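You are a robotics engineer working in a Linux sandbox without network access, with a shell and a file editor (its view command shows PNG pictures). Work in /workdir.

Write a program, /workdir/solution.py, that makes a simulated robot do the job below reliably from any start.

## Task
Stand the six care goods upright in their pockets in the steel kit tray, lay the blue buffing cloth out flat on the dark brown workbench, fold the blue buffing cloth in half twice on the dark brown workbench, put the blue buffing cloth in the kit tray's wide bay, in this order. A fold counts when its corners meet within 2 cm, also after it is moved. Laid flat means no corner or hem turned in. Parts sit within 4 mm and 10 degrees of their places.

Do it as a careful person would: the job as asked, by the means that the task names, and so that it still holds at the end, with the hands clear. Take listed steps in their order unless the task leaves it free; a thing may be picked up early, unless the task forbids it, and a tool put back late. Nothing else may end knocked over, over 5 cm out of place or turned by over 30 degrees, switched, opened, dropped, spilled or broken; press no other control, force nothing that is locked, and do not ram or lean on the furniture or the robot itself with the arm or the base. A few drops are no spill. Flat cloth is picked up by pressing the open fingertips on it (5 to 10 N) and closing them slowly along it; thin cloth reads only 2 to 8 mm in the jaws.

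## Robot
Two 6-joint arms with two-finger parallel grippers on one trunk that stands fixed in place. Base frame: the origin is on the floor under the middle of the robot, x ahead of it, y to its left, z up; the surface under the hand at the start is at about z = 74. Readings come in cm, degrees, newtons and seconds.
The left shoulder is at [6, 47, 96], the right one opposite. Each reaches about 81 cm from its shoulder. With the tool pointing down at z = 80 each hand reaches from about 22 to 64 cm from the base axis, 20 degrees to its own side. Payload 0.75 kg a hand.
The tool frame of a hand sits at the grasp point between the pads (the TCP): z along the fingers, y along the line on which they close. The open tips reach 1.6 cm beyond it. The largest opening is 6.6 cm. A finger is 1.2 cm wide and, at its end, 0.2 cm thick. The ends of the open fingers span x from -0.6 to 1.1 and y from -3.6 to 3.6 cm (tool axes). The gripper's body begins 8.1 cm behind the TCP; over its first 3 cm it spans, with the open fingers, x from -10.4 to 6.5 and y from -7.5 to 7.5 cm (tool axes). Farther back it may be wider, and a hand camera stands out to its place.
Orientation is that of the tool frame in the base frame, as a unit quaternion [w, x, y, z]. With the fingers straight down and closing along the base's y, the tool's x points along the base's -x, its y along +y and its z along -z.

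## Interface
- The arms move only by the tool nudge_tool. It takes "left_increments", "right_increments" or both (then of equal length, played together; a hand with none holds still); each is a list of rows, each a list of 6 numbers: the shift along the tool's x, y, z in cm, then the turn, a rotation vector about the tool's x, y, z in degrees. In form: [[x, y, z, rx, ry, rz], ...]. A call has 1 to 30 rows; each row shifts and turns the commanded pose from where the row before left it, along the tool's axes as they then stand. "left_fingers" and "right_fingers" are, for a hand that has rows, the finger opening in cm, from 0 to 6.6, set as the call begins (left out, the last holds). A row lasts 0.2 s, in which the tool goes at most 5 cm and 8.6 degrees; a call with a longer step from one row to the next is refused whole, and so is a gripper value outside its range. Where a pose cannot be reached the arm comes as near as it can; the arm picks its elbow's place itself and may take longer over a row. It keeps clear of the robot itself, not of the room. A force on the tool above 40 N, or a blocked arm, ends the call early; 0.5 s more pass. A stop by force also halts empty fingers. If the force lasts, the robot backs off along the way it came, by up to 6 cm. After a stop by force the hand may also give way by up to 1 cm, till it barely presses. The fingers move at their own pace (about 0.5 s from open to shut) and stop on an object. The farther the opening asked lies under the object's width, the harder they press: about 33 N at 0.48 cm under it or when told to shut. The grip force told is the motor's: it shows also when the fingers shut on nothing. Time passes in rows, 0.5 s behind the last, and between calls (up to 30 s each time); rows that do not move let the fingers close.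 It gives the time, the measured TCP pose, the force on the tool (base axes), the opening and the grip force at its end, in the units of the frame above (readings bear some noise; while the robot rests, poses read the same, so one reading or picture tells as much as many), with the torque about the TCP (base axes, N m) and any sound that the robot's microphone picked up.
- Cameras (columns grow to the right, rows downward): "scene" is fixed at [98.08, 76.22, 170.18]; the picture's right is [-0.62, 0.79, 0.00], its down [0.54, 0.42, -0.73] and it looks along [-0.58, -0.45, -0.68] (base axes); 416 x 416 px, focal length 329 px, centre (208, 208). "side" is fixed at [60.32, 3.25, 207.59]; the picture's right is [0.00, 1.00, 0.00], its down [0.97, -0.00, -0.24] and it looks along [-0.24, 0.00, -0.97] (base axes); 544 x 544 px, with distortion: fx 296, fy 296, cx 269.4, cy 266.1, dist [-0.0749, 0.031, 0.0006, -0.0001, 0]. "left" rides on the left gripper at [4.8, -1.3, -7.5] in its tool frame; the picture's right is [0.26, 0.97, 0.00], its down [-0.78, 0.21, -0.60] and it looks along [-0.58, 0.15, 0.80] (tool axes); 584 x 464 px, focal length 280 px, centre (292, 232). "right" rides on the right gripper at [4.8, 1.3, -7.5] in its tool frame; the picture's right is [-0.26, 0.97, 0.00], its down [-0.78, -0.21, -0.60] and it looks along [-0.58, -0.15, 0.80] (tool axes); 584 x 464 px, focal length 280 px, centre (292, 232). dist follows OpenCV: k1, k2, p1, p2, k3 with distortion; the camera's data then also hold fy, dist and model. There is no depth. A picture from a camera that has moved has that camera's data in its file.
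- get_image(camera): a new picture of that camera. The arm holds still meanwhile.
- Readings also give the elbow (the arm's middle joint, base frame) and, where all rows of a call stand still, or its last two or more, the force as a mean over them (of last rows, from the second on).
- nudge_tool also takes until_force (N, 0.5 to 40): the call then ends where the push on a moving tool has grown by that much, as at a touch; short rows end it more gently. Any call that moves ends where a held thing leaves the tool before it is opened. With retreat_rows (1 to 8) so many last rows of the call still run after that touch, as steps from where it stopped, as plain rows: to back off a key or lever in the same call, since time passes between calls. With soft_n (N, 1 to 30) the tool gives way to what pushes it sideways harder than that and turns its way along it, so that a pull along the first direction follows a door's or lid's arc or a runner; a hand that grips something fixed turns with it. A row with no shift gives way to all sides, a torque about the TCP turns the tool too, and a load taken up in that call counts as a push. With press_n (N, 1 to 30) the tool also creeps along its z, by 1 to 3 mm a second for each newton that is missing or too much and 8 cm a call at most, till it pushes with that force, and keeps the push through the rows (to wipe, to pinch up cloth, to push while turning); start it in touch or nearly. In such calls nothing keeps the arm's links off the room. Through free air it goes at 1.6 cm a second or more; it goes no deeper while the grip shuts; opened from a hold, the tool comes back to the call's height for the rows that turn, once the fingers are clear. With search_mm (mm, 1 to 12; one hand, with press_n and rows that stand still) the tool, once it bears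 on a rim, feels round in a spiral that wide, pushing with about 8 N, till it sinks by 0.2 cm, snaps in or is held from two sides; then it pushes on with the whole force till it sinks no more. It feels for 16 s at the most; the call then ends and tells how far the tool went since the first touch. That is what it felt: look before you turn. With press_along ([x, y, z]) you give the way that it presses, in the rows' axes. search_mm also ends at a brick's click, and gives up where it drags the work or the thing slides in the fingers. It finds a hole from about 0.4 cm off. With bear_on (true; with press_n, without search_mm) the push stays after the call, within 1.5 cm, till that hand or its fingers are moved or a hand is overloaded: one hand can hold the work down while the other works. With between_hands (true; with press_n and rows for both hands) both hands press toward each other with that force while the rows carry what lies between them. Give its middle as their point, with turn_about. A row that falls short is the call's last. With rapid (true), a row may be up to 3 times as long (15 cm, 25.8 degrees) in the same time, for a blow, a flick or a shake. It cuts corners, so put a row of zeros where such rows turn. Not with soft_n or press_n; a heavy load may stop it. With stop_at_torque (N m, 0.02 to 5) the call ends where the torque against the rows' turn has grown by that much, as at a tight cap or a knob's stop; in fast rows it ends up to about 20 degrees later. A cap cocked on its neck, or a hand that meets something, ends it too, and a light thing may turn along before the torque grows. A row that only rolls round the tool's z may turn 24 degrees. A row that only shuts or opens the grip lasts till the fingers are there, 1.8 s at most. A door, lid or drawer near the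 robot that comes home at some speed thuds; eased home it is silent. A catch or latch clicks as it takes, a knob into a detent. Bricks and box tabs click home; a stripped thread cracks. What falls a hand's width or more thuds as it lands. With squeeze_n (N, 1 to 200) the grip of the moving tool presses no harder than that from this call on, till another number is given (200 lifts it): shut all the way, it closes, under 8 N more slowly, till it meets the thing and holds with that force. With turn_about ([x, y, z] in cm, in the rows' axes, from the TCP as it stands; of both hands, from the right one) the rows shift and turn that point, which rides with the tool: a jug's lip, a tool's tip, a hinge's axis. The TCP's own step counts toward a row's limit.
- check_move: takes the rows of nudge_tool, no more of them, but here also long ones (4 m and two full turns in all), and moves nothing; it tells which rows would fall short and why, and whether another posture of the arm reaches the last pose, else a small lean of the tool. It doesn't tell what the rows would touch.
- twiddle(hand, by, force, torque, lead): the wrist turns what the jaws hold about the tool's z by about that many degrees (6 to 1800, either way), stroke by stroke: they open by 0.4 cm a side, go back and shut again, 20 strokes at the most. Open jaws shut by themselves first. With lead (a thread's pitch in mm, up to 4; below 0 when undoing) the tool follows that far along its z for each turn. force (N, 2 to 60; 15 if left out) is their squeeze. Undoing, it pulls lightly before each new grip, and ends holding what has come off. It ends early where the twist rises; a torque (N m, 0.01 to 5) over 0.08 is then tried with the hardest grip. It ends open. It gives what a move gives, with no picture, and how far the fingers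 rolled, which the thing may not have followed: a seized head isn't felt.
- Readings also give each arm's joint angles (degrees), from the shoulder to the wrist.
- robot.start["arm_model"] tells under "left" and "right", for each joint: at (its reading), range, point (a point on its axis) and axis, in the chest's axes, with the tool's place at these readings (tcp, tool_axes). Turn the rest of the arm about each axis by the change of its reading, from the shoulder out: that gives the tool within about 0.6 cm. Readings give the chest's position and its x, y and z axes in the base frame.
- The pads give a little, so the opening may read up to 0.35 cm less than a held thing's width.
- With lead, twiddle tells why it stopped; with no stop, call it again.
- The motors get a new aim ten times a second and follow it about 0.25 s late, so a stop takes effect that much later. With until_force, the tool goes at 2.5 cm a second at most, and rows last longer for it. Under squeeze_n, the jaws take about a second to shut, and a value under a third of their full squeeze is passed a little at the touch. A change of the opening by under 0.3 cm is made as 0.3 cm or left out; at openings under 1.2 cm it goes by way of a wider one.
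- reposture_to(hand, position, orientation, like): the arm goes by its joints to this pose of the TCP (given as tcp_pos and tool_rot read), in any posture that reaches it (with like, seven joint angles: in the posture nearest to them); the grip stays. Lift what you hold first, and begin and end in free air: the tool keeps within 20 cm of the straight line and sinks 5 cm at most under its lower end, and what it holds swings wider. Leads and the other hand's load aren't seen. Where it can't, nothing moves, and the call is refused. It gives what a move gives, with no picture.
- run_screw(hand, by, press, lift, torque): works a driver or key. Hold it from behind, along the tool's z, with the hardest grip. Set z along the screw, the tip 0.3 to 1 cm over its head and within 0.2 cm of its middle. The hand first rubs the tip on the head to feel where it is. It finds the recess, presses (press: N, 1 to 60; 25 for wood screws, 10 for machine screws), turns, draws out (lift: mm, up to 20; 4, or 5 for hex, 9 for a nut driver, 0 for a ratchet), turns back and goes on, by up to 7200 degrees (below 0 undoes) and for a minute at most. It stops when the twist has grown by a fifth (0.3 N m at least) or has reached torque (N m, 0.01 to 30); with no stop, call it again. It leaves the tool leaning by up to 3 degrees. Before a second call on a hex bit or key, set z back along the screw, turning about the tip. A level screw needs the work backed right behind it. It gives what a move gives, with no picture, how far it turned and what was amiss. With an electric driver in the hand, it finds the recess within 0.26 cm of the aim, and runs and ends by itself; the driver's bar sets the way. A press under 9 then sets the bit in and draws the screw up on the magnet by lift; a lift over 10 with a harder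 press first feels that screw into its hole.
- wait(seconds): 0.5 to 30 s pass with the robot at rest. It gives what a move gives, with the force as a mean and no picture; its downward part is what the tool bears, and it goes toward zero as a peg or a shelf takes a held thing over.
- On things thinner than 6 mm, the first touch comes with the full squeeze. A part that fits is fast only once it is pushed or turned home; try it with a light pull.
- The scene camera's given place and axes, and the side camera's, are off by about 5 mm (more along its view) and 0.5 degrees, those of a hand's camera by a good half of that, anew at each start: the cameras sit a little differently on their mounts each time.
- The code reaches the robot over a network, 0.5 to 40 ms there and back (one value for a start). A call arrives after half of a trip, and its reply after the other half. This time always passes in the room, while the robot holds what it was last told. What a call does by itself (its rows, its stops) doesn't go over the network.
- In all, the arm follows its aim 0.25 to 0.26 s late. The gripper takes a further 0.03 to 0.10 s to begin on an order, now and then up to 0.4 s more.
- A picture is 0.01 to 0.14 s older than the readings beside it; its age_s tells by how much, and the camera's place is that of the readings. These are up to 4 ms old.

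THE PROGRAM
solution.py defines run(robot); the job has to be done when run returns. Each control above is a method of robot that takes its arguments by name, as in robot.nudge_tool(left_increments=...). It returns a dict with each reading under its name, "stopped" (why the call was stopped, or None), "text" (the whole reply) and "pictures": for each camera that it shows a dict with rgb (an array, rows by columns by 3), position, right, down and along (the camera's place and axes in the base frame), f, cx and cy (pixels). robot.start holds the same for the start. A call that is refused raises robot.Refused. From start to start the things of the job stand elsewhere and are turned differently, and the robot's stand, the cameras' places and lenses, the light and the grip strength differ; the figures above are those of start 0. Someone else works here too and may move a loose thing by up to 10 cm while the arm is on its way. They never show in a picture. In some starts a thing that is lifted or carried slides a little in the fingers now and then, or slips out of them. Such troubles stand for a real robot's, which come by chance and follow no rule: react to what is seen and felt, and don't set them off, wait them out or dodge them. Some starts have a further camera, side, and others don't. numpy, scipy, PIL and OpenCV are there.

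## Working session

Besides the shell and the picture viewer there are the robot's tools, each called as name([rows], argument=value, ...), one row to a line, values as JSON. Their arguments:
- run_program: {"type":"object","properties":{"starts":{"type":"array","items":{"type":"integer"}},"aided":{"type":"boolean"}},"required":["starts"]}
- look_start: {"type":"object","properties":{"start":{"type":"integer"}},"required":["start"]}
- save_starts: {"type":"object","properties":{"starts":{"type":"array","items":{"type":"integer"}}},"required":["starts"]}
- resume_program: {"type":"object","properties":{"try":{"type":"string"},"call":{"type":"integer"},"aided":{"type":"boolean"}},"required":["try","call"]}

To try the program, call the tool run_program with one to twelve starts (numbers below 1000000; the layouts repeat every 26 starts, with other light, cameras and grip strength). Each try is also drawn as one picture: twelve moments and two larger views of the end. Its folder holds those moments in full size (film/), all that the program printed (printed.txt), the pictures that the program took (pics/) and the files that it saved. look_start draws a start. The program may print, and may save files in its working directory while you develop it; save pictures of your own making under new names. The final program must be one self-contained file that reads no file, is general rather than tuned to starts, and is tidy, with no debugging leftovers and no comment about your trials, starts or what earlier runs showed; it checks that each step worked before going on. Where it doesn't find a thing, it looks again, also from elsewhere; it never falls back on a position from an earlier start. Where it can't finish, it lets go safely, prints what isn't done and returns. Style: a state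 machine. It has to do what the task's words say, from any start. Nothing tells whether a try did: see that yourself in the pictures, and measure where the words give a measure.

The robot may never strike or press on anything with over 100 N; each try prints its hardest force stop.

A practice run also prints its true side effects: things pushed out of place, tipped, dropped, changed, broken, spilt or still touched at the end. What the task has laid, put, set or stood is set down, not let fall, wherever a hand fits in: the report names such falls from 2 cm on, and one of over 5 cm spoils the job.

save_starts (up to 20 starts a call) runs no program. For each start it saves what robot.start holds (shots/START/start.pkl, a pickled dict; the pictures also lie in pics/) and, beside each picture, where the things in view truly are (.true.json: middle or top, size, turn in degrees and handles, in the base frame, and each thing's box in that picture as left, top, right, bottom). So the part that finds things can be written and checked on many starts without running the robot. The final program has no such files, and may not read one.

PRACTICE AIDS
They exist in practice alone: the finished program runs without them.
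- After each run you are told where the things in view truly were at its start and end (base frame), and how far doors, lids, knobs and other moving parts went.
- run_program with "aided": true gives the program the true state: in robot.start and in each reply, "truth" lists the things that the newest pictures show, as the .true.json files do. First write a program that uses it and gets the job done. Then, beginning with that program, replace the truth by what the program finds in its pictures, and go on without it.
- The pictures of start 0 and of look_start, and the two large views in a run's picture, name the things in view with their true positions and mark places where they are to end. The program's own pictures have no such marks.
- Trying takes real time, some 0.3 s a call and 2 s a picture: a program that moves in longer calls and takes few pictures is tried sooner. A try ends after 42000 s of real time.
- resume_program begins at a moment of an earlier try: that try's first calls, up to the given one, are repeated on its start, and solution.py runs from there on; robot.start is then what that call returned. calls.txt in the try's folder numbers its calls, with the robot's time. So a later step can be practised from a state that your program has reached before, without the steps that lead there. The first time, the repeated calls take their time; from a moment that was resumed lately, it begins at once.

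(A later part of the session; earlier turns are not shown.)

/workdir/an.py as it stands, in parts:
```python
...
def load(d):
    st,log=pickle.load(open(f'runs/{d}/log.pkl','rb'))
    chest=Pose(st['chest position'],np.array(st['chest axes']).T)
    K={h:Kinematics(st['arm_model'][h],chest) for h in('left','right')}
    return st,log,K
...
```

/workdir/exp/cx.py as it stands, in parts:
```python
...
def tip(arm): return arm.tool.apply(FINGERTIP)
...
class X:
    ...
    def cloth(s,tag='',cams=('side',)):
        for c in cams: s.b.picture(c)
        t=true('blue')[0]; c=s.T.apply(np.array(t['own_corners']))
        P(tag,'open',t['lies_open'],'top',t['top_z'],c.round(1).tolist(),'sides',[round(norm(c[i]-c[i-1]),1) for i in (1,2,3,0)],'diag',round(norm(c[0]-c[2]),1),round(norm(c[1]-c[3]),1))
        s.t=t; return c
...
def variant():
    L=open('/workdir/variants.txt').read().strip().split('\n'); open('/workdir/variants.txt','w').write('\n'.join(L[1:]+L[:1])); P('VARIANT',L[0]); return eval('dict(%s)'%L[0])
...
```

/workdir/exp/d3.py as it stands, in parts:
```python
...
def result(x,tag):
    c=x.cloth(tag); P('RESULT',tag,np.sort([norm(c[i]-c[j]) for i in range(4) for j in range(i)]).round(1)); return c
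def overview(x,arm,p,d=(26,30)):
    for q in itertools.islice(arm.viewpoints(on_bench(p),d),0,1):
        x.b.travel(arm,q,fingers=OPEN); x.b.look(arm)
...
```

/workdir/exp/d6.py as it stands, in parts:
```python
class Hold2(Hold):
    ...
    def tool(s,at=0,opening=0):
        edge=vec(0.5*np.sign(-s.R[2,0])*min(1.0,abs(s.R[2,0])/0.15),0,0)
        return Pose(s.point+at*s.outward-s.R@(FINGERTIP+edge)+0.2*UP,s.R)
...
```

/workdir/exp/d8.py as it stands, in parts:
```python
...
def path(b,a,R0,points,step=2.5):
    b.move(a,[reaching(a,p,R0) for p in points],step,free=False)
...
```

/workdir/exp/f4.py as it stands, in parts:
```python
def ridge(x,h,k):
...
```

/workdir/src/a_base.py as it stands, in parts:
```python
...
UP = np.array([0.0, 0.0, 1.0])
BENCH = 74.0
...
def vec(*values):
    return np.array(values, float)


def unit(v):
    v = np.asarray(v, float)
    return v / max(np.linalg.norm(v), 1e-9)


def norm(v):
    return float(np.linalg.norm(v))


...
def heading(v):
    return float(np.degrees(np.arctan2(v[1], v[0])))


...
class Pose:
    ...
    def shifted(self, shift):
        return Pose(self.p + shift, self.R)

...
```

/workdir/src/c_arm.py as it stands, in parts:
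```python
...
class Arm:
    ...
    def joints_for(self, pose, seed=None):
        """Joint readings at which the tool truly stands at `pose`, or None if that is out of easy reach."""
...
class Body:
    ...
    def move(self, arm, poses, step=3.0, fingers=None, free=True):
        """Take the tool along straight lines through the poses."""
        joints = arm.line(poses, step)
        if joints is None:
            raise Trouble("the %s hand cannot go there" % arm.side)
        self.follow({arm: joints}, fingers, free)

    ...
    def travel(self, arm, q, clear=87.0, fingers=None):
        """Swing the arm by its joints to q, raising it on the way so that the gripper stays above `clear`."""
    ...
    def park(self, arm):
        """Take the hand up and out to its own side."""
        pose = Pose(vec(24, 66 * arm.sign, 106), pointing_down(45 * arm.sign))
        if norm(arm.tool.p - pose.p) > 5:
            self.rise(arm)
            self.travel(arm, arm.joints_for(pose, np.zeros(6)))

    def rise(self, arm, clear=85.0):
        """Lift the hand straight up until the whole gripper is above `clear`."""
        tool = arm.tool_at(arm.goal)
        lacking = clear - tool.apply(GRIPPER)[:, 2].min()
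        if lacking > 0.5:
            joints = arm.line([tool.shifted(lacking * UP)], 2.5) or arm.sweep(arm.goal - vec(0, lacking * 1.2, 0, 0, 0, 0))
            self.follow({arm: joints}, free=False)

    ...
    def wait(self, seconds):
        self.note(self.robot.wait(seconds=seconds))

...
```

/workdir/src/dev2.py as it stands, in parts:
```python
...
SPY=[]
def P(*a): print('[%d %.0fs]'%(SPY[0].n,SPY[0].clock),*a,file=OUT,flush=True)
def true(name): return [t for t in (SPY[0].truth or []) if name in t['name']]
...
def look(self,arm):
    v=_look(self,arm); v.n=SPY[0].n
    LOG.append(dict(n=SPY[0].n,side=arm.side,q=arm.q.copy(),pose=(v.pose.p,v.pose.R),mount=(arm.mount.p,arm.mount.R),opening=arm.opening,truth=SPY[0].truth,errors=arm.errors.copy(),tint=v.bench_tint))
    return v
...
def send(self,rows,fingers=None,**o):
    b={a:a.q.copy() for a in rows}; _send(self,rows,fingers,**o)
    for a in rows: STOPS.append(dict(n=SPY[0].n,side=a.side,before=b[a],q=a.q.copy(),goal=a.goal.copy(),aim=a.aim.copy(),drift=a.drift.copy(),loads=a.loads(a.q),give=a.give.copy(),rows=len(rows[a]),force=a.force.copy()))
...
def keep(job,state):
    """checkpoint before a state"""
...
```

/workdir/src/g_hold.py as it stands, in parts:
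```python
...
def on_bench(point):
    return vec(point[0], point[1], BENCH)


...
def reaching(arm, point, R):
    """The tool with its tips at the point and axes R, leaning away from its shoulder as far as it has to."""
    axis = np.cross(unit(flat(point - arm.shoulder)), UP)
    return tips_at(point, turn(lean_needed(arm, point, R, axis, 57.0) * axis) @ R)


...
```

```bash
cd /workdir && cat src/c_arm.py
```

```text
# ---------------------------------------------------------------- arms

class Trouble(Exception):
    """A step did not go as planned; the job looks again and decides anew."""


class Slip(Trouble):
    """A call ended early: what was held left the hand, or the hand met something."""


def box_points(xs, ys, zs):
    return np.array([(x, y, z) for x in xs for y in ys for z in zs], float)


def finger_points(side, opening):
    """Corners of one finger in the tool frame."""
    sections = ((TIP, -0.25, 0.95, 0.0, 0.2), (-3.1, -1.85, 1.9, 0.3, 2.2), (-5.9, -2.8, 2.7, 0.3, 2.4))
    return np.vstack([box_points((x0, x1), (side * (opening / 2 + y0), side * (opening / 2 + y1)), (z,))
                      for z, x0, x1, y0, y1 in sections])


GRIPPER = np.vstack([finger_points(-1, OPEN), finger_points(1, OPEN),
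                     box_points((-10.4, 6.5), (-7.5, 7.5), (-8.1, -11.1))])


def finger_edges(opening):
    """Points on the fingertips' outline as the hand's camera sees it: points, tangents, outward directions."""
    rows = []
    for side in (-1, 1):
        y = opening / 2 + 0.013
        for start, along, length, outward in (
                (vec(0.855, side * y, TIP), vec(-1, 0, 0), 1.015, vec(0, -side, 0)),
                (vec(-0.16, side * y, TIP), vec(-0.341, side * 0.089, -1), 4.5, vec(0, -side, 0)),
                (vec(0.855, side * (y + 0.153), TIP), vec(0.202, side * 0.427, -1), 3.5, vec(1, 0, 0))):
            rows += [(start + along * length * share, unit(along), outward) for share in np.linspace(0.15, 0.85, 14)]
    return [np.array(column) for column in zip(*rows)]


class Arm:
    """One arm: where it is read, where it truly is, and what to command to bring it somewhere.

    `errors` are the calibrated faults of the chain from the base to the camera: six joint offsets,
    the last link's shift and turn, and the base's shift and tilt."""

    ERROR_SPREAD = vec(1.2, 0.8, 0.5, 3, 3, 3, 0.3, 0.3, 0.4, 0.35, 0.35, 0.35, 0.9, 0.9, 0.4, 0.7, 0.7)
    JOINT_MARGIN = vec(5, 0.7, 5, 5, 5, 5)
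    JOINT_PLAY = vec(0.08, 0.08, 0.08, 0.2, 0.25, 0.3)

    def __init__(self, side, start):
        self.side = side
        self.sign = 1 if side == "left" else -1
        chest = Pose(start["chest position"], Rotation.from_matrix(np.array(start["chest axes"]).T).as_matrix())
        self.model = Kinematics(start["arm_model"][side], chest)
        self.shoulder = self.model.shoulder
        self.note(start)
        self.given_mount = self.read.inverse() @ View(start["pictures"][side]).pose
        self.mount = self.given_mount
        self.errors = np.zeros(len(self.ERROR_SPREAD))
        self.command, self.aim, self.goal = self.read, self.q.copy(), self.q.copy()
        self.drift = np.zeros(6)
        self.give = np.column_stack([(0, 0.16, 0.19, 0.5, 0.5, 0), (0.24, 0.55, 0.45, 0.17, 0.15, 0.23)])
        self.give_doubt = [np.diag(vec(sag, 0.15) ** 2) for sag in (0.01, 0.04, 0.04, 0.3, 0.3, 0.01)]

    def note(self, reply):
        self.read = Pose(reply[self.side + "_tcp_pos"], from_quaternion(reply[self.side + "_tool_rot"]))
        joints = np.array(reply[self.side + "_joint angles"])[self.model.used]
        finer = self.model.inverse(self.read, joints)
        self.q = finer if finer is not None and np.abs(finer - joints).max() < 0.5 else joints
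        self.force = np.array(reply[self.side + "_wrist_force"], float)
        self.opening = reply[self.side + "_opening"]
        self.grip = reply[self.side + "_gripper_force"]

    # true poses

    def base_fault(self, errors):
        tilt = turn([errors[15], errors[16], 0.0])
        return Pose(errors[12:15] + self.shoulder - tilt @ self.shoulder, tilt)

    def camera_at(self, q, errors=None):
        """The camera's true pose at joint readings q, and its twist for a unit of each error."""
        errors = self.errors if errors is None else errors
        tool, points, axes = self.model.chain(q + errors[:6])
        camera = tool @ self.given_mount.moved(errors[6:12])
        spin = lambda axes, about: np.vstack([np.radians(np.cross(axes, camera.p - about)).T, axes.T])
        slide = lambda axes: np.vstack([axes.T, np.zeros((3, 3))])
        slope = np.hstack([spin(axes, points), slide(tool.R.T), spin(tool.R.T, camera.p),
                           slide(np.eye(3)), spin(np.eye(3)[:2], self.shoulder)])
        return self.base_fault(errors) @ camera, slope

    def last_link(self):
        return self.given_mount.moved(self.errors[6:12]) @ self.mount.inverse()

    def tool_at(self, q):
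        return self.base_fault(self.errors) @ self.model.forward(q + self.errors[:6]) @ self.last_link()

    @property
    def tool(self):
        return self.tool_at(self.q)

    def joints_for(self, pose, seed=None):
        """Joint readings at which the tool truly stands at `pose`, or None if that is out of easy reach."""
        plain = self.base_fault(self.errors).inverse() @ pose @ self.last_link().inverse()
        q = self.model.solve(plain, (self.goal if seed is None else seed) + self.errors[:6])
        if q is None:
            return None
        q = q - self.errors[:6]
        low, high = self.model.limits.T + np.outer((1, -1), self.JOINT_MARGIN)
        easy = (q > low).all() and (q < high).all() and q[2] > 18 and q[4] > 8 and abs(q[3]) < 110
        return q if easy else None

    def viewpoints(self, point, distances, clear=85.0):
        """Joints at which the camera looks at a point from behind the fingers, the nearest and steepest first."""
        outward = heading(point - self.shoulder)
        for distance, yaw, lean in itertools.product(distances, (0, -50, 50, -100, 100), (0, 12, 24, -15)):
            R = pointing_down(outward + yaw, lean)
            tool = Pose(point - R @ self.mount.apply(distance * unit((0, -0.28, 1))), R)
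            q = self.joints_for(tool, np.zeros(6))
            if q is not None and tool.apply(GRIPPER)[:, 2].min() > clear and tool.p[0] > 22:
                yield q

    # sag and friction

    def loads(self, q):
        """Rough gravity torque on each joint."""
        tool, points, axes = self.model.chain(q)
        masses = ((0.8, (points[1] + points[2]) / 2, 1), (0.6, (points[2] + points[4]) / 2, 2),
                  (0.9, points[4] + (tool.p - points[4]) * 0.42 - tool.R[:, 0], 5))
        torque = np.zeros(6)
        for mass, centre, last in masses:
            lever = np.cross(centre - points[:last + 1], UP)
            torque[:last + 1] -= 0.0981 * mass * (lever * axes[:last + 1]).sum(1)
        return torque

    def aim_for(self, q, drift):
        """Joint command that brings the joints to q, when they last moved the way of `drift` (-1 to 1)."""
        return q - self.give[:, 0] * self.loads(q) + self.give[:, 1] * drift

    def learn_give(self, moved):
        """Refine sag and friction from where the joints came to rest in free air."""
        loads = self.loads(self.q)
        for i in np.flatnonzero(moved & (np.abs(self.drift) > 0.95)):
            feature = vec(loads[i], -self.drift[i])
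            doubt = self.give_doubt[i]
            gain = doubt @ feature / (feature @ doubt @ feature + 0.25 ** 2)
            self.give[i] += gain * np.clip(self.q[i] - self.aim[i] - self.give[i] @ feature, -0.8, 0.8)
            self.give_doubt[i] = doubt - np.outer(gain, feature @ doubt)

    def row_to(self, aim):
        """The row that takes the command to the joint aim."""
        pose = self.model.forward(aim)
        step = self.command.inverse() @ pose
        self.command, self.aim = pose, aim
        return [float(v) for v in (*step.p, *turn_of(step.R))]

    def rows_along(self, joints):
        rows = []
        for q in joints:
            self.drift = np.clip(self.drift + (q - self.goal) / 0.15, -1, 1)
            self.goal = q
            rows.append(self.row_to(self.aim_for(q, self.drift)))
        return rows

    def line(self, poses, step, count=None, seed=None):
        """Joints along straight lines from the present goal through the poses, or None."""
        q = self.goal if seed is None else seed
        here, joints = self.tool_at(q), []
        for pose in poses:
            pieces = count or self.pieces(here, pose, step)
            for share in np.arange(1, pieces + 1) / pieces:
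                q, before = self.joints_for(here.toward(pose, share), q), q
                if q is None or np.abs(q - before).max() > 40:
                    return None
                joints.append(q)
            here = pose
        return joints

    @staticmethod
    def pieces(here, there, step):
        twist = here.twist_to(there)
        return max(1, int(np.ceil(max(norm(twist[:3]) / step, norm(twist[3:]) / min(7.0, 3.5 * step)))))

    def sweep(self, q, seed=None):
        """Joints along a straight line in joint space, in steps that a row allows."""
        start = self.goal if seed is None else seed
        probes = [self.model.forward(start + (q - start) * share) for share in np.linspace(0, 1, 7)]
        count = 6 * max(norm(a.twist_to(b)[:3]) / 3.8 for a, b in zip(probes, probes[1:]))
        count = int(np.ceil(max(count, 6 * max(norm(a.twist_to(b)[3:]) / 7 for a, b in zip(probes, probes[1:])), 1)))
        return [start + (q - start) * share for share in np.arange(1, count + 1) / count]


class Body:
    """The robot: moves of one or both arms, grips and pictures."""

    def __init__(self, robot):
        self.robot = robot
        self.left, self.right = Arm("left", robot.start), Arm("right", robot.start)
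        self.arms = (self.left, self.right)
        self.fixed_cameras = [name for name in ("side", "scene") if name in robot.start["pictures"]]
        self.bench_tints = {}

    def other(self, arm):
        return self.right if arm is self.left else self.left

    def note(self, reply):
        for arm in self.arms:
            arm.note(reply)

    def synchronise(self, arm, lift=0.0):
        """Make the command a known pose again, close to where the arm stands."""
        for rise in (lift, lift + 1.5, lift + 4.0):
            q = arm.model.inverse(arm.read.shifted(rise * UP), arm.q)
            if q is None:
                continue
            aim = arm.aim_for(q, np.zeros(6))
            pose = arm.model.forward(aim)
            like = np.insert(aim, 2, 0.0).tolist()
            try:
                self.note(self.robot.reposture_to(hand=arm.side, position=pose.p.tolist(),
                                                  orientation=to_quaternion(pose.R), like=like))
            except self.robot.Refused:
                continue
            arm.command, arm.aim, arm.goal, arm.drift = pose, aim, q, np.zeros(6)
            return
        arm.goal, arm.drift = arm.q.copy(), np.zeros(6)
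        arm.aim = arm.aim_for(arm.q, arm.drift)
        arm.command = arm.model.forward(arm.aim)

    def send(self, rows, fingers=None, **options):
        """Play rows, given for each arm, together; raises Slip if a call ends early."""
        length = max(len(own) for own in rows.values())
        for first in range(0, length, 30):
            call = dict(options)
            for arm, own in rows.items():
                call[arm.side + "_increments"] = (own + [[0.0] * 6] * (length - len(own)))[first:first + 30]
                if fingers is not None:
                    call[arm.side + "_fingers"] = float(fingers)
            try:
                reply = self.robot.nudge_tool(**call)
                self.note(reply)
                stopped = reply["stopped"] or next((key for key in reply if "out of reach" in key), None)
            except self.robot.Refused as refusal:
                stopped = str(refusal)
            if stopped:
                for arm in rows:
                    self.synchronise(arm, 0.5)
                raise Slip(stopped)

    def follow(self, joints, fingers=None, free=True):
        """Take each arm along its list of joint readings."""
        before = {arm: arm.q for arm in joints}
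        self.send({arm: arm.rows_along(path) for arm, path in joints.items()}, fingers)
        if free:
            for arm in joints:
                arm.learn_give(np.abs(arm.q - before[arm]) > 1.5)

    def move(self, arm, poses, step=3.0, fingers=None, free=True):
        """Take the tool along straight lines through the poses."""
        joints = arm.line(poses, step)
        if joints is None:
            raise Trouble("the %s hand cannot go there" % arm.side)
        self.follow({arm: joints}, fingers, free)

    def move_both(self, poses, step=3.0, fingers=None, free=True):
        """Take several tools along straight lines through their poses, in step with each other."""
        joints = {arm: [arm.goal] for arm in poses}
        for stage in zip(*poses.values()):
            count = max(arm.pieces(arm.tool_at(joints[arm][-1]), pose, step) for arm, pose in zip(poses, stage))
            for arm, pose in zip(poses, stage):
                part = arm.line([pose], step, count, joints[arm][-1])
                if part is None:
                    raise Trouble("the %s hand cannot go there" % arm.side)
                joints[arm] += part
        self.follow({arm: path[1:] for arm, path in joints.items()}, fingers, free)

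    def travel(self, arm, q, clear=87.0, fingers=None):
        """Swing the arm by its joints to q, raising it on the way so that the gripper stays above `clear`."""
        lowest = lambda joints: arm.tool_at(joints).apply(GRIPPER)[:, 2].min()
        clear = min(clear, lowest(arm.goal) - 0.3, lowest(q) - 0.3)
        for raised in (0, 6, 12, 18, 26, 36):
            middle = (arm.goal + q) / 2 - vec(0, raised, 0, 0, 0, 0)
            path = arm.sweep(middle) + arm.sweep(q, middle) if raised else arm.sweep(q)
            if min(lowest(joints) for joints in path) >= clear:
                break
        self.follow({arm: path}, fingers)

    def park(self, arm):
        """Take the hand up and out to its own side."""
        pose = Pose(vec(24, 66 * arm.sign, 106), pointing_down(45 * arm.sign))
        if norm(arm.tool.p - pose.p) > 5:
            self.rise(arm)
            self.travel(arm, arm.joints_for(pose, np.zeros(6)))

    def rise(self, arm, clear=85.0):
        """Lift the hand straight up until the whole gripper is above `clear`."""
        tool = arm.tool_at(arm.goal)
        lacking = clear - tool.apply(GRIPPER)[:, 2].min()
        if lacking > 0.5:
            joints = arm.line([tool.shifted(lacking * UP)], 2.5) or arm.sweep(arm.goal - vec(0, lacking * 1.2, 0, 0, 0, 0))
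            self.follow({arm: joints}, free=False)

    def settle(self, arms, tolerance, tries=4):
        """Work against friction until each tool is within `tolerance` of its goal."""
        for _ in range(tries):
            rows = {}
            for arm in arms:
                miss = arm.goal - arm.q
                if norm(arm.tool.apply([0, 0, 3]) - arm.tool_at(arm.goal).apply([0, 0, 3])) > tolerance:
                    turned = (np.abs(miss) > 0.12) & (miss * arm.drift < 0)
                    wanted = np.where(turned, np.sign(miss), arm.drift)
                    aim = arm.aim + np.clip(miss, -3, 3) * 0.9 + 0.6 * arm.give[:, 1] * (wanted - arm.drift)
                    arm.drift = wanted
                    rows[arm] = [arm.row_to(aim)]
            if not rows:
                return
            self.send(rows)

    def fingers(self, arms, opening, **options):
        """Open or shut the fingers, with the joints eased first so that the jolt does not move them on."""
        for arm in arms:
            arm.drift = np.zeros(6)
        self.send({arm: [arm.row_to(arm.aim_for(arm.goal, arm.drift))] for arm in arms})
        self.send({arm: [[0.0] * 6] for arm in arms}, opening, **options)

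    def wait(self, seconds):
        self.note(self.robot.wait(seconds=seconds))

    def picture(self, camera):
        view = View(self.robot.get_image(camera=camera)["pictures"][camera])
        tints = self.bench_tints.setdefault(camera, [])
        if len(tints) < 12:
            tints += [tint for tint in [view.measure_bench()] if tint is not None]
        if tints:
            view.bench_tint = np.median(tints, axis=0)
        return view

    def look(self, arm):
        """A picture from a hand's camera at its calibrated pose, with the fingers masked."""
        view = self.picture(arm.side)
        view.q = arm.q.copy()
        view.pose = arm.camera_at(arm.q)[0]
        tool = arm.tool
        for side in (-1, 1):
            view.hide(tool.apply(finger_points(side, arm.opening)), 18 if arm.mount is arm.given_mount else 6)
        return view


def fit_mount(arm, views):
    """The camera's true place on the gripper, from the open fingers' outline in several pictures."""
    view = copy.copy(views[0])
    brightest = np.percentile([v.shade for v in views], 80, axis=0).astype(np.float32)
    points, tangents, outward = finger_edges(OPEN)
    fault = np.zeros(6)
    for reach in (24, 14, 8, 4, 3):
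        view.pose = arm.given_mount.moved(fault)
        pixels, normals = view.normals(points, tangents, outward)
        steps, values = profiles(brightest, pixels, normals, reach + 1)
        offsets, found = peaks(steps[1:-1], values[:, 2:] - values[:, :-2], 0.05, 0.4, np.diff(np.exp(values))[:, 1:])
        edges = pixels + offsets[:, None] * normals

        def misses(x):
            seen = view.pixels(arm.given_mount.moved(x).local(points))
            return ((seen - edges) * normals).sum(1)[found] / (reach / 4)

        fault = robust_fit(misses, fault, spread(0.3, 0.3, 0.4, 0.3, 0.3, 0.3))[0]
    return arm.given_mount.moved(fault)
```

```bash
cd /workdir && cat src/g_hold.py; cat runs/077_start1/out.txt | cut -c1-230
```

```text
# ---------------------------------------------------------------- holding and laying the cloth

FINGERTIP = vec(0.35, 0, TIP)
JOINT_SOFTNESS = vec(0.16, 0.16, 0.19, 0.5, 0.5, 0.5)
LEANS = np.arange(0.0, 72.0)
SPREAD = 4.0


def flat(point):
    return vec(point[0], point[1], 0.0)


def on_bench(point):
    return vec(point[0], point[1], BENCH)


def tips_at(point, R):
    return Pose(point - R @ FINGERTIP, R)


def lean_needed(arm, point, R, axis, reach):
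    """The least turn of the tool about `axis` through its tips that brings the wrist within `reach`."""
    back = R @ (arm.model.wrist - FINGERTIP)
    along, angles = axis * (axis @ back), np.radians(LEANS)[:, None]
    wrists = point + along + (back - along) * np.cos(angles) + np.cross(axis, back) * np.sin(angles)
    wrists = arm.base_fault(arm.errors).local(wrists)
    bent = arm.model.posture(wrists)[:, 1] - arm.errors[1] < arm.model.limits[1, 1] - 2.5
    easy = bent & (np.linalg.norm(wrists - arm.shoulder, axis=1) < reach)
    return LEANS[easy.argmax() if easy.any() else -1]


def reaching(arm, point, R):
    """The tool with its tips at the point and axes R, leaning away from its shoulder as far as it has to."""
    axis = np.cross(unit(flat(point - arm.shoulder)), UP)
    return tips_at(point, turn(lean_needed(arm, point, R, axis, 57.0) * axis) @ R)


def slant(arm, points, outward=None):
    """Roughly the sine of the lean with which a hand reaches points on the bench, or scoops edges that face `outward`."""
    reach = points[..., :2] - arm.shoulder[:2]
    if outward is None:
        return np.maximum(np.linalg.norm(reach, axis=-1) - 55, 0) / 21.6
    across, along = reach @ outward[:2], np.abs(reach @ np.cross(UP, outward)[:2])
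    across = np.abs(np.clip(0, across + 1.0, across + 4.5))
    return np.maximum(along - np.sqrt(np.maximum(55.0 ** 2 - across ** 2, 0)), 0) / 21.6 + np.maximum(across - 52, 0) / 6


@functools.lru_cache(maxsize=None)
def gripper_tree():
    return spatial.cKDTree(gripper_cloud(SPREAD))


def arms_apart(joints):
    """The gap between the arms at the given joint angles."""
    if len(joints) < 2:
        return np.inf
    tools = [arm.tool_at(q) for arm, q in joints.items()]
    limbs = [np.linspace(tool.apply(arm.model.wrist), arm.model.chain(q + arm.errors[:6])[1][2], 7)
             for tool, (arm, q) in zip(tools, joints.items())]
    hands = gripper_tree().query(tools[0].local(tools[1].apply(gripper_cloud(SPREAD))))[0].min()
    forearms = [gripper_tree().query(tool.local(limb))[0].min() - 5.5 for tool, limb in zip(tools, limbs[::-1])]
    return min(hands, *forearms, spatial.distance.cdist(*limbs).min() - 11)


class Hold:
    """How one hand takes the cloth at a point on the bench, its fingers closing along `outward`.

    Level fingers pinch up the top layer. With a `roll` the outer finger stands lower, on the bare bench,
    and scoops all the layers of an edge in. That finger `lands`, begins to `shut` and `ends` so far outward."""

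    def __init__(self, arm, point, outward, askew, roll, facing, tilt=0.0):
        self.level = pointing_down(heading(outward) + facing)
        outward = about_z(askew) @ outward
        self.arm, self.point, self.outward, self.askew, self.scoops = arm, on_bench(point), outward, askew, roll > 0
        self.lands, self.shuts, self.ends = (1.0 + abs(askew) / 60, -1.0, -2.5) if roll else (SPREAD / 2, SPREAD / 2, 0.0)
        self.force = 4 if roll else 8
        self.upright = turn(roll * np.cross(UP, outward)) @ pointing_down(heading(outward) + facing)
        ahead = direction(heading(outward) + facing)
        axis = np.cross(ahead * np.sign(ahead @ (self.point - arm.shoulder)), UP)
        middles = (self.lands - SPREAD / 2, self.shuts - SPREAD / 2 - 1.5 * self.scoops)
        self.lean = max(tilt, *(lean_needed(arm, self.point + at * outward, self.upright, axis, 58.0) for at in middles))
        self.R = turn(self.lean * axis) @ self.upright
        self.joints = arm.joints_for(self.tool(self.lands), np.zeros(6)) if self.lean < 46 else None

    @property
    def grip(self):
        return self.point + self.ends * self.outward

    def tool(self, at, opening=SPREAD):
        """The tool's pose with the outer fingertip on the bench, so far outward of the point."""
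        outer = vec(0, np.sign(self.R[:, 1] @ self.outward) * opening / 2, 0)
        edge = vec(0.5 * np.sign(-self.R[2, 0]) * min(1.0, abs(self.R[2, 0]) / 0.15), 0, 0)
        tool = Pose(self.point + at * self.outward - self.R @ (FINGERTIP + outer + edge), self.R)
        return tool.shifted(0.2 * UP)

    def reached(self):
        """How far outward of the point the outer finger is."""
        return (self.arm.tool.p - self.tool(0, self.arm.opening).p) @ self.outward

    def pressing(self, at, opening=SPREAD):
        """Joints at which the fingertips bear down, a scoop under way also pushing on against its friction."""
        q = self.arm.joints_for(self.tool(at, opening), self.joints)
        q = self.joints if q is None else q
        push = UP + (self.scoops and at < self.lands) * self.outward
        return q - 0.46 * self.force * JOINT_SOFTNESS * (push @ self.arm.model.jacobian(q)[1][:3])

    def way_in(self):
        """The tool on its own side of the cloth, and then above the point."""
        above = self.tool(self.lands).shifted(5 * UP)
        return above.shifted(6 * UP + 9 * unit(flat(self.arm.shoulder - self.point))), above

    def cost(self, world):
        """How awkward this hold is; infinite where the hand does not reach or fit."""
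        if self.joints is None or abs(self.joints[5]) > 165:
            return np.inf
        tools = (self.tool(self.lands), self.tool(self.ends, 0), *self.way_in())
        if any(self.arm.joints_for(tool, self.joints) is None for tool in tools[1:]):
            return np.inf
        gap = min(world.gaps(tool.apply(gripper_cloud(SPREAD)))[1:].min() for tool in tools)
        floor = tools[0].apply(GRIPPER[-8:])[:, 2].min() - BENCH
        if min(gap, floor - 1) < 0.6:
            return np.inf
        return (self.lean / 20) ** 2 + (self.askew / 25) ** 2 + max(3 - gap, 0) + max(abs(self.joints[5]) - 90, 0) / 60


class Carry:
    """One or two hands that carry the cloth together, to stations: their middle's x, y and z, their turn and their span."""

    def __init__(self, holds):
        self.holds, self.arms = holds, [hold.arm for hold in holds]
        self.middle = np.mean([hold.point for hold in holds], axis=0)
        self.span = norm(holds[0].point - holds[-1].point)
        self.station = None

    def tips(self, station):
        return [station[:3] + about_z(station[3]) @ unit(hold.point - self.middle) * station[4] / 2 for hold in self.holds]

    def poses(self, station):
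        return [reaching(hold.arm, tip, about_z(station[3]) @ hold.level) for hold, tip in zip(self.holds, self.tips(station))]

    def stages(self, stations, step):
        """The tools' poses on the way through the stations."""
        fine = [stations[0] if self.station is None else self.station]
        for end in stations:
            change = np.abs(end - fine[-1])
            fine += list(np.linspace(fine[-1], end, int(max(norm(change[:3]), change[3] / 3, change[4] / 2) / step) + 2)[1:])
        return [self.poses(station) for station in fine[1:]]

    def passable(self, world, stations):
        joints = {hold.arm: hold.joints if self.station is None else hold.arm.goal for hold in self.holds}
        for stage in self.stages(stations, 6.0):
            for arm, pose in zip(self.arms, stage):
                q = arm.joints_for(pose, joints[arm])
                if q is None or np.abs(q - joints[arm]).max() > 100 or q[4] < 11 or abs(q[5]) > 172:
                    P('   no joints', arm.side, pose.p, q)
                    return False
                if world.gaps(pose.apply(gripper_cloud(3.0))).min() < 0.3:
                    P('   no room', arm.side, pose.p, world.gaps(pose.apply(gripper_cloud(3.0)))[:6])
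                    return False
                joints[arm] = q
            if arms_apart(joints) < 1.5:
                P('   not apart', pose.p)
                return False
        return True


class Hands:
    """What the hands do with the cloth."""

    def __init__(self, body):
        self.body = body

    def approach(self, holds):
        """Bring the open hands above their points, each from its own side."""
        body = self.body
        for arm in body.arms:
            if all(hold.arm is not arm for hold in holds):
                body.park(arm)
        for hold in sorted(holds, key=lambda hold: norm(hold.arm.tool.p - hold.point)):
            body.rise(hold.arm, 82)
            body.travel(hold.arm, hold.arm.joints_for(hold.way_in()[0], hold.joints), 86, OPEN)
        body.move_both({hold.arm: hold.way_in()[1:] for hold in holds}, 2.5)

    def take(self, hold):
        """Set the fingers down, gather the cloth between them and lift it a little."""
        body, arm = self.body, hold.arm
        body.move(arm, [hold.tool(hold.lands).shifted(UP)], 2.0, SPREAD)
        body.settle([arm], 0.25)
        body.follow({arm: np.linspace(arm.goal, hold.pressing(hold.lands), 5)[1:]}, free=False)
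        P('  pressed', arm.side, (arm.tool.p - hold.tool(hold.lands).p).round(1).tolist(), arm.force[2])
        aim = hold.lands
        for _ in range(3 * hold.scoops):
            lacking = min(hold.reached() - hold.shuts, aim + 4)
            if lacking > 0.4:
                way = np.linspace(aim, aim - lacking, int(lacking / 0.4) + 2)[1:]
                body.follow({arm: [hold.pressing(at) for at in way]}, free=False)
                aim -= lacking
        for shares in [(0.25, 0.5, 0.75, 1)] if hold.scoops else [(0.25,), (0.5,), (0.75, 1)]:
            joints = [hold.pressing(aim + share * (hold.ends - hold.shuts), SPREAD * (1 - share)) for share in shares]
            body.follow({arm: joints}, SPREAD * (1 - shares[-1]), free=False)
        P('  shut', arm.side, round(hold.reached(), 1), arm.opening, arm.grip)
        body.move(arm, [hold.tool(hold.ends, 0).shifted(2 * UP)], 1.0, 0.0, free=False)
        P('  lifted', arm.side, arm.opening, arm.grip)

    def carry(self, carry, stations, step=2.5):
        self.body.move_both(dict(zip(carry.arms, zip(*carry.stages(stations, 4.0)))), step, free=False)
        carry.station = stations[-1]

    def let_go(self, carry, opening=3.0):
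        """Open the fingers and draw them up and away."""
        body = self.body
        body.send({arm: [[0.0] * 6] for arm in carry.arms}, opening)
        paths = {}
        for hold, tip in zip(carry.holds, carry.tips(carry.station)):
            tool, away = hold.arm.tool_at(hold.arm.goal), unit(tip - carry.station[:3])
            paths[hold.arm] = [tool.shifted(3 * UP + away), tool.shifted(11 * UP + 2 * away + 5 * unit(flat(hold.arm.shoulder - tip)))]
        body.move_both(paths, 1.5, free=False)
[277 447s] REVIVED /workdir/runs/014_start1/ck_277.pkl 13.82 finish
[348 449s] gauge [-0.36 -0.27  0.  ]
[348 449s] VARIANT os=(2.6,2.6,2.6)
[350 454s] strip open 0.51 top 75.6 [[46.6, -23.5, 74.1], [46.0, -23.6, 74.1], [43.5, 15.9, 74.6], [44.1, 15.7, 74.5]] sides [0.6, 39.6, 0.6, 39.3] diag 39.5 39.3
[353 458s] c0 open 0.51 top 75.6 [[46.6, -23.5, 74.1], [46.0, -23.6, 74.1], [43.5, 15.9, 74.6], [44.1, 15.7, 74.5]] sides [0.6, 39.6, 0.6, 39.3] diag 39.5 39.3
[357 462s] g open 0.46 top 76.3 [[46.8, -21.3, 74.1], [46.2, -21.4, 74.1], [44.0, 14.0, 74.6], [44.6, 13.8, 74.5]] sides [0.6, 35.5, 0.6, 35.2] diag 35.4 35.2
[357 462s] PINCH gather 6.3 [ 2.2  2.2 -1.9 -1.9] 76.3
[362 466s] g open 0.41 top 77.7 [[46.9, -19.4, 74.1], [46.3, -19.5, 74.1], [44.4, 12.1, 74.7], [44.9, 11.9, 74.6]] sides [0.6, 31.7, 0.5, 31.4] diag 31.6 31.4
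[362 466s] PINCH gather 5.1 [ 4.1  4.1 -3.8 -3.8] 77.7
[367 471s] g open 0.37 top 78.9 [[46.7, -17.8, 74.1], [46.2, -18.3, 74.1], [44.4, 10.4, 74.7], [44.9, 10.2, 74.6]] sides [0.7, 28.8, 0.5, 28.1] diag 28.3 28.5
[367 471s] PINCH gather 6.2 [ 5.7  5.3 -5.5 -5.5] 78.9
[370 472s] g open 0.38 top 79.0 [[46.7, -17.8, 74.1], [46.2, -18.3, 74.1], [44.4, 10.6, 74.7], [44.9, 10.4, 74.6]] sides [0.7, 29.0, 0.5, 28.3] diag 28.5 28.7
[370 472s] PINCH shut 1.09 [ 5.7  5.3 -5.3 -5.3] 79.0
[375 477s] hang open 0.07 top 98.9 [[46.1, -2.3, 81.9], [46.2, -2.6, 80.8], [46.3, -0.9, 81.4], [46.5, -0.8, 81.6]] sides [1.1, 1.8, 0.3, 1.6] diag 1.5 2.0
[375 477s] ALONG z [1.1 0.  0.6 0.8]
[379 482s] down open 0.22 top 78.6 [[47.8, -3.5, 74.3], [44.4, -3.1, 74.5], [45.5, -0.2, 75.2], [45.6, 0.0, 75.3]] sides [3.4, 3.2, 0.2, 4.3] diag 4.1 3.4
[379 482s] RESULT down [0.2 3.2 3.4 3.4 4.1 4.3]
[383 486s] two open 0.26 top 77.2 [[47.8, -3.5, 74.3], [44.3, -3.2, 74.5], [45.4, -0.1, 74.8], [45.4, 0.1, 74.9]] sides [3.5, 3.3, 0.2, 4.4] diag 4.2 3.5
[383 486s] RESULT two [0.2 3.3 3.5 3.5 4.2 4.4]
[383 486s] ALONG [-2.  -1.4  1.6  1.8] ACROSS [ 2.  -1.5 -0.2 -0.2] top 77.2
[385 488s] real 97.11106562614441
```

```bash
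cd /workdir && python3 - <<'E'
import json,glob
f=sorted(glob.glob('shots/1/pics/*side*.true.json')+glob.glob('start0/pics/*side*.true.json'))
print(f)
d=json.load(open(f[0]))
for t in (d if isinstance(d,list) else d.get('things',d)):
    if 'blue' in t['name'] or 'tray' in t['name']: print(json.dumps(t)[:1500])
E
ls runs/077_start1 | head -20; cat runs/077_start1/printed.txt | head -30 | cut -c1-400
```

```text
['shots/1/pics/000_side.true.json']
{"name": "steel kit tray", "centre": [37.1, 32.0, 75.4], "size": [26.8, 24.6, 2.8], "yaw": -91.0, "tilt": 0, "foot_top_z": [74.0, 76.8], "box": [340, 224, 441, 307]}
{"name": "blue buffing cloth", "centre": [47.2, -7.3, 76.7], "corners": [[57.3, -13.3, 74.1], [54.4, -4.0, 74.5], [38.9, 2.8, 74.4], [39.2, -10.8, 74.1]], "top_z": 81.9, "own_corners": [[48.4, -13.6, 74.2], [57.3, -13.3, 74.1], [50.3, -12.5, 79.3], [38.9, 1.7, 74.1]], "lies_open": 0.17, "box": [267, 292, 315, 360]}
{"name": "kit tray's wide bay", "top": [37.0, 28.5, 74.4], "size": [19.0, 23.8], "yaw": -91.0}
calls.txt
ck_385.pkl
film
film.png
log.pkl
out.txt
pics
printed.txt
solution.py
```

```bash
cd /workdir
cat > exp/f5.py <<'E'
def report(x,tag,a,u,d):
    SPY[0].mute=True; c=x.cloth(tag); SPY[0].mute=False; r=c-tip(a)
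    P('ALONG',tag,(-r@d).round(1),'across',(r@u).round(1),'z',(c[:,2]-BENCH).round(1),'max %.1f'%max(norm(p-q) for p in c for q in c)); return c
def lay(x,a,R0,S,d,u,hang,run=32,roll=45,low=1.3,shape=1.0,step=1.8,roll0=0,watch=False):
    b=x.b; pose=lambda s,z,r:reaching(a,S+s*d+z*UP,turn(r*np.cross(UP,d))@R0)
    b.move(a,[pose(0,hang+2,roll0)],3.0,free=False); b.wait(0.5); report(x,'hang',a,u,d)
    way=[pose(f*run,low+(hang+0.5-low)*(1-f**shape),roll0+(roll-roll0)*min(1,f*1.3)) for f in np.linspace(0,1,9)[1:]]
    for part in ([way[:2],way[2:4],way[4:6],way[6:]] if watch else [way]):
        b.move(a,part,step,free=False); c=report(x,'down',a,u,d)
        if watch: b.look(x.L)
    return way[-1]
def experiment(job):
    x=X(job); L,R=x.L,x.R; b=x.b; k=variant(); b.park(L)
    c=x.cloth('strip')+vec(0,0.3,0); A,B=on_bench((c[0]+c[1])/2),on_bench((c[2]+c[3])/2); v=unit(B-A); u=np.cross(v,UP)
    M=(A+B)/2-k.get('inset',6)*u+k.get('off',-0.3)*v; h=Hold2(R,M,heading(u),None,k.get('tilt',0),k.get('o',6.6),k.get('F',6))
    b.rise(R,80); b.travel(R,R.joints_for(h.tool().shifted(5*UP),h.joints),79,h.spread)
    ridge(x,h,k)
    path(b,R,h.upright,[M+10*UP,M+20*UP]); b.wait(1.0); c=x.cloth('hang'); hang=20-(c[:,2].min()-BENCH); d=-v; S=M+6*v; keep(job,'hang')
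    for i,o in enumerate(k['lays']):
        if i: b.move(R,[reaching(R,tip(R)+7*UP-3*d,h.upright),reaching(R,tip(R)+(hang+2)*UP-12*d,h.upright)],2.5,free=False)
        P('VARIANT',o); end=lay(x,R,h.upright,S,d,u,hang,**o)
    b.send({R:[[0.0]*6]},4.0,squeeze_n=200); b.move(R,[end.shifted(-5*end.R[:,2]+UP),end.shifted(-8*end.R[:,2]+8*UP)],1.5,free=False); c=result(x,'two'); P('ALONG',((c-c.mean(0))@v).round(1),'ACROSS',((c-c.mean(0))@u).round(1),'top',x.t['top_z']); overview(x,R,tip(R)-12*d,(26,30,34)); keep(job,'quarter')
E
cat > variants.txt <<'E'
os=(2.6,2.6,2.6),lays=[dict(run=32,roll=45),dict(run=32,roll=0),dict(run=22,roll=45,shape=2),dict(run=17,roll=45),dict(run=32,roll=45,roll0=45,shape=1.5)]
E
./mk.sh src/[a-h]_*.py src/dev2.py exp/cx.py exp/d3.py exp/d6.py exp/d8.py exp/f4.py exp/f5.py; python3 - <<'E'
import numpy as np,cv2
turn=lambda r:cv2.Rodrigues(np.radians(np.array(r,float)))[0]
d=np.array([0,-1.,0]); print(turn(45*np.cross([0,0,1.],d))@np.array([0,0,-1.]))
E
```

```text
[ 0.          0.70710678 -0.70710678]
```

resume_program(try="026_start1", call=345, aided=true)

```text
start 1: the program ran to its end; ended at 533 s after 64 calls; force stops 0; side effects: none; picture: runs/078_start1/film.png
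truly, at the start (base frame, cm): steel kit tray middle [37.1, 32.0, 75.4], turned -91.0 degrees; polish bottle middle [59.5, 35.2, 78.4], turned -171.0 degrees; wax jar middle [62.9, 8.6, 76.0], turned -174.0 degrees; buffing bar middle [72.6, 32.4, 77.1], turned -46.0 degrees; buffing bar middle [60.2, 19.6, 77.1], turned 83.0 degrees; scouring block middle [75.7, 38.5, 76.3], turned 22.0 degrees; hand brush middle [60.2, 27.6, 76.5], turned -128.0 degrees; blue buffing cloth middle [47.2, -7.3, 76.7], its own corners [[48.4, -13.6, 74.2], [57.3, -13.3, 74.1], [50.3, -12.5, 79.3], [38.9, 1.7, 74.1]], 17% lying open; dark brown workbench top [60.0, -30.5, 74.0], turned -90.0 degrees; kit tray's wide bay top [37.0, 28.5, 74.4], turned -91.0 degrees
truly, at the end (base frame, cm): steel kit tray middle [37.2, 31.9, 75.4], turned -92.0 degrees; polish bottle middle [28.0, 41.8, 78.8], turned -169.0 degrees; wax jar middle [33.4, 41.6, 76.4], turned -125.0 degrees; buffing bar middle [38.8, 43.3, 77.5], turned -92.0 degrees; buffing bar middle [38.7, 39.5, 77.5], turned 89.0 degrees; scouring block middle [42.9, 41.4, 76.7], turned 88.0 degrees; hand brush middle [47.3, 41.2, 76.9], turned -92.0 degrees; blue buffing cloth middle [40.0, -24.6, 74.6], its own corners [[46.8, -15.8, 74.1], [44.7, -14.3, 74.1], [46.3, -14.5, 74.7], [45.9, -14.3, 74.8]], 26% lying open; dark brown workbench top [60.0, -30.5, 74.0], turned -90.0 degrees; kit tray's wide bay top [37.1, 28.4, 74.4], turned -92.0 degrees; washer middle [70.8, -34.7, 76.0], turned -90.0 degrees; sleeve nut middle [72.8, -32.5, 76.3], turned 36.0 degrees; washer middle [73.0, -36.3, 76.8], turned -90.0 degrees; sleeve nut middle [74.6, -31.7, 76.4], turned -83.0 degrees; wide washer middle [72.2, -39.5, 76.6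], turned -88.0 degrees; washer middle [71.2, -42.3, 76.0], turned -90.0 degrees
```

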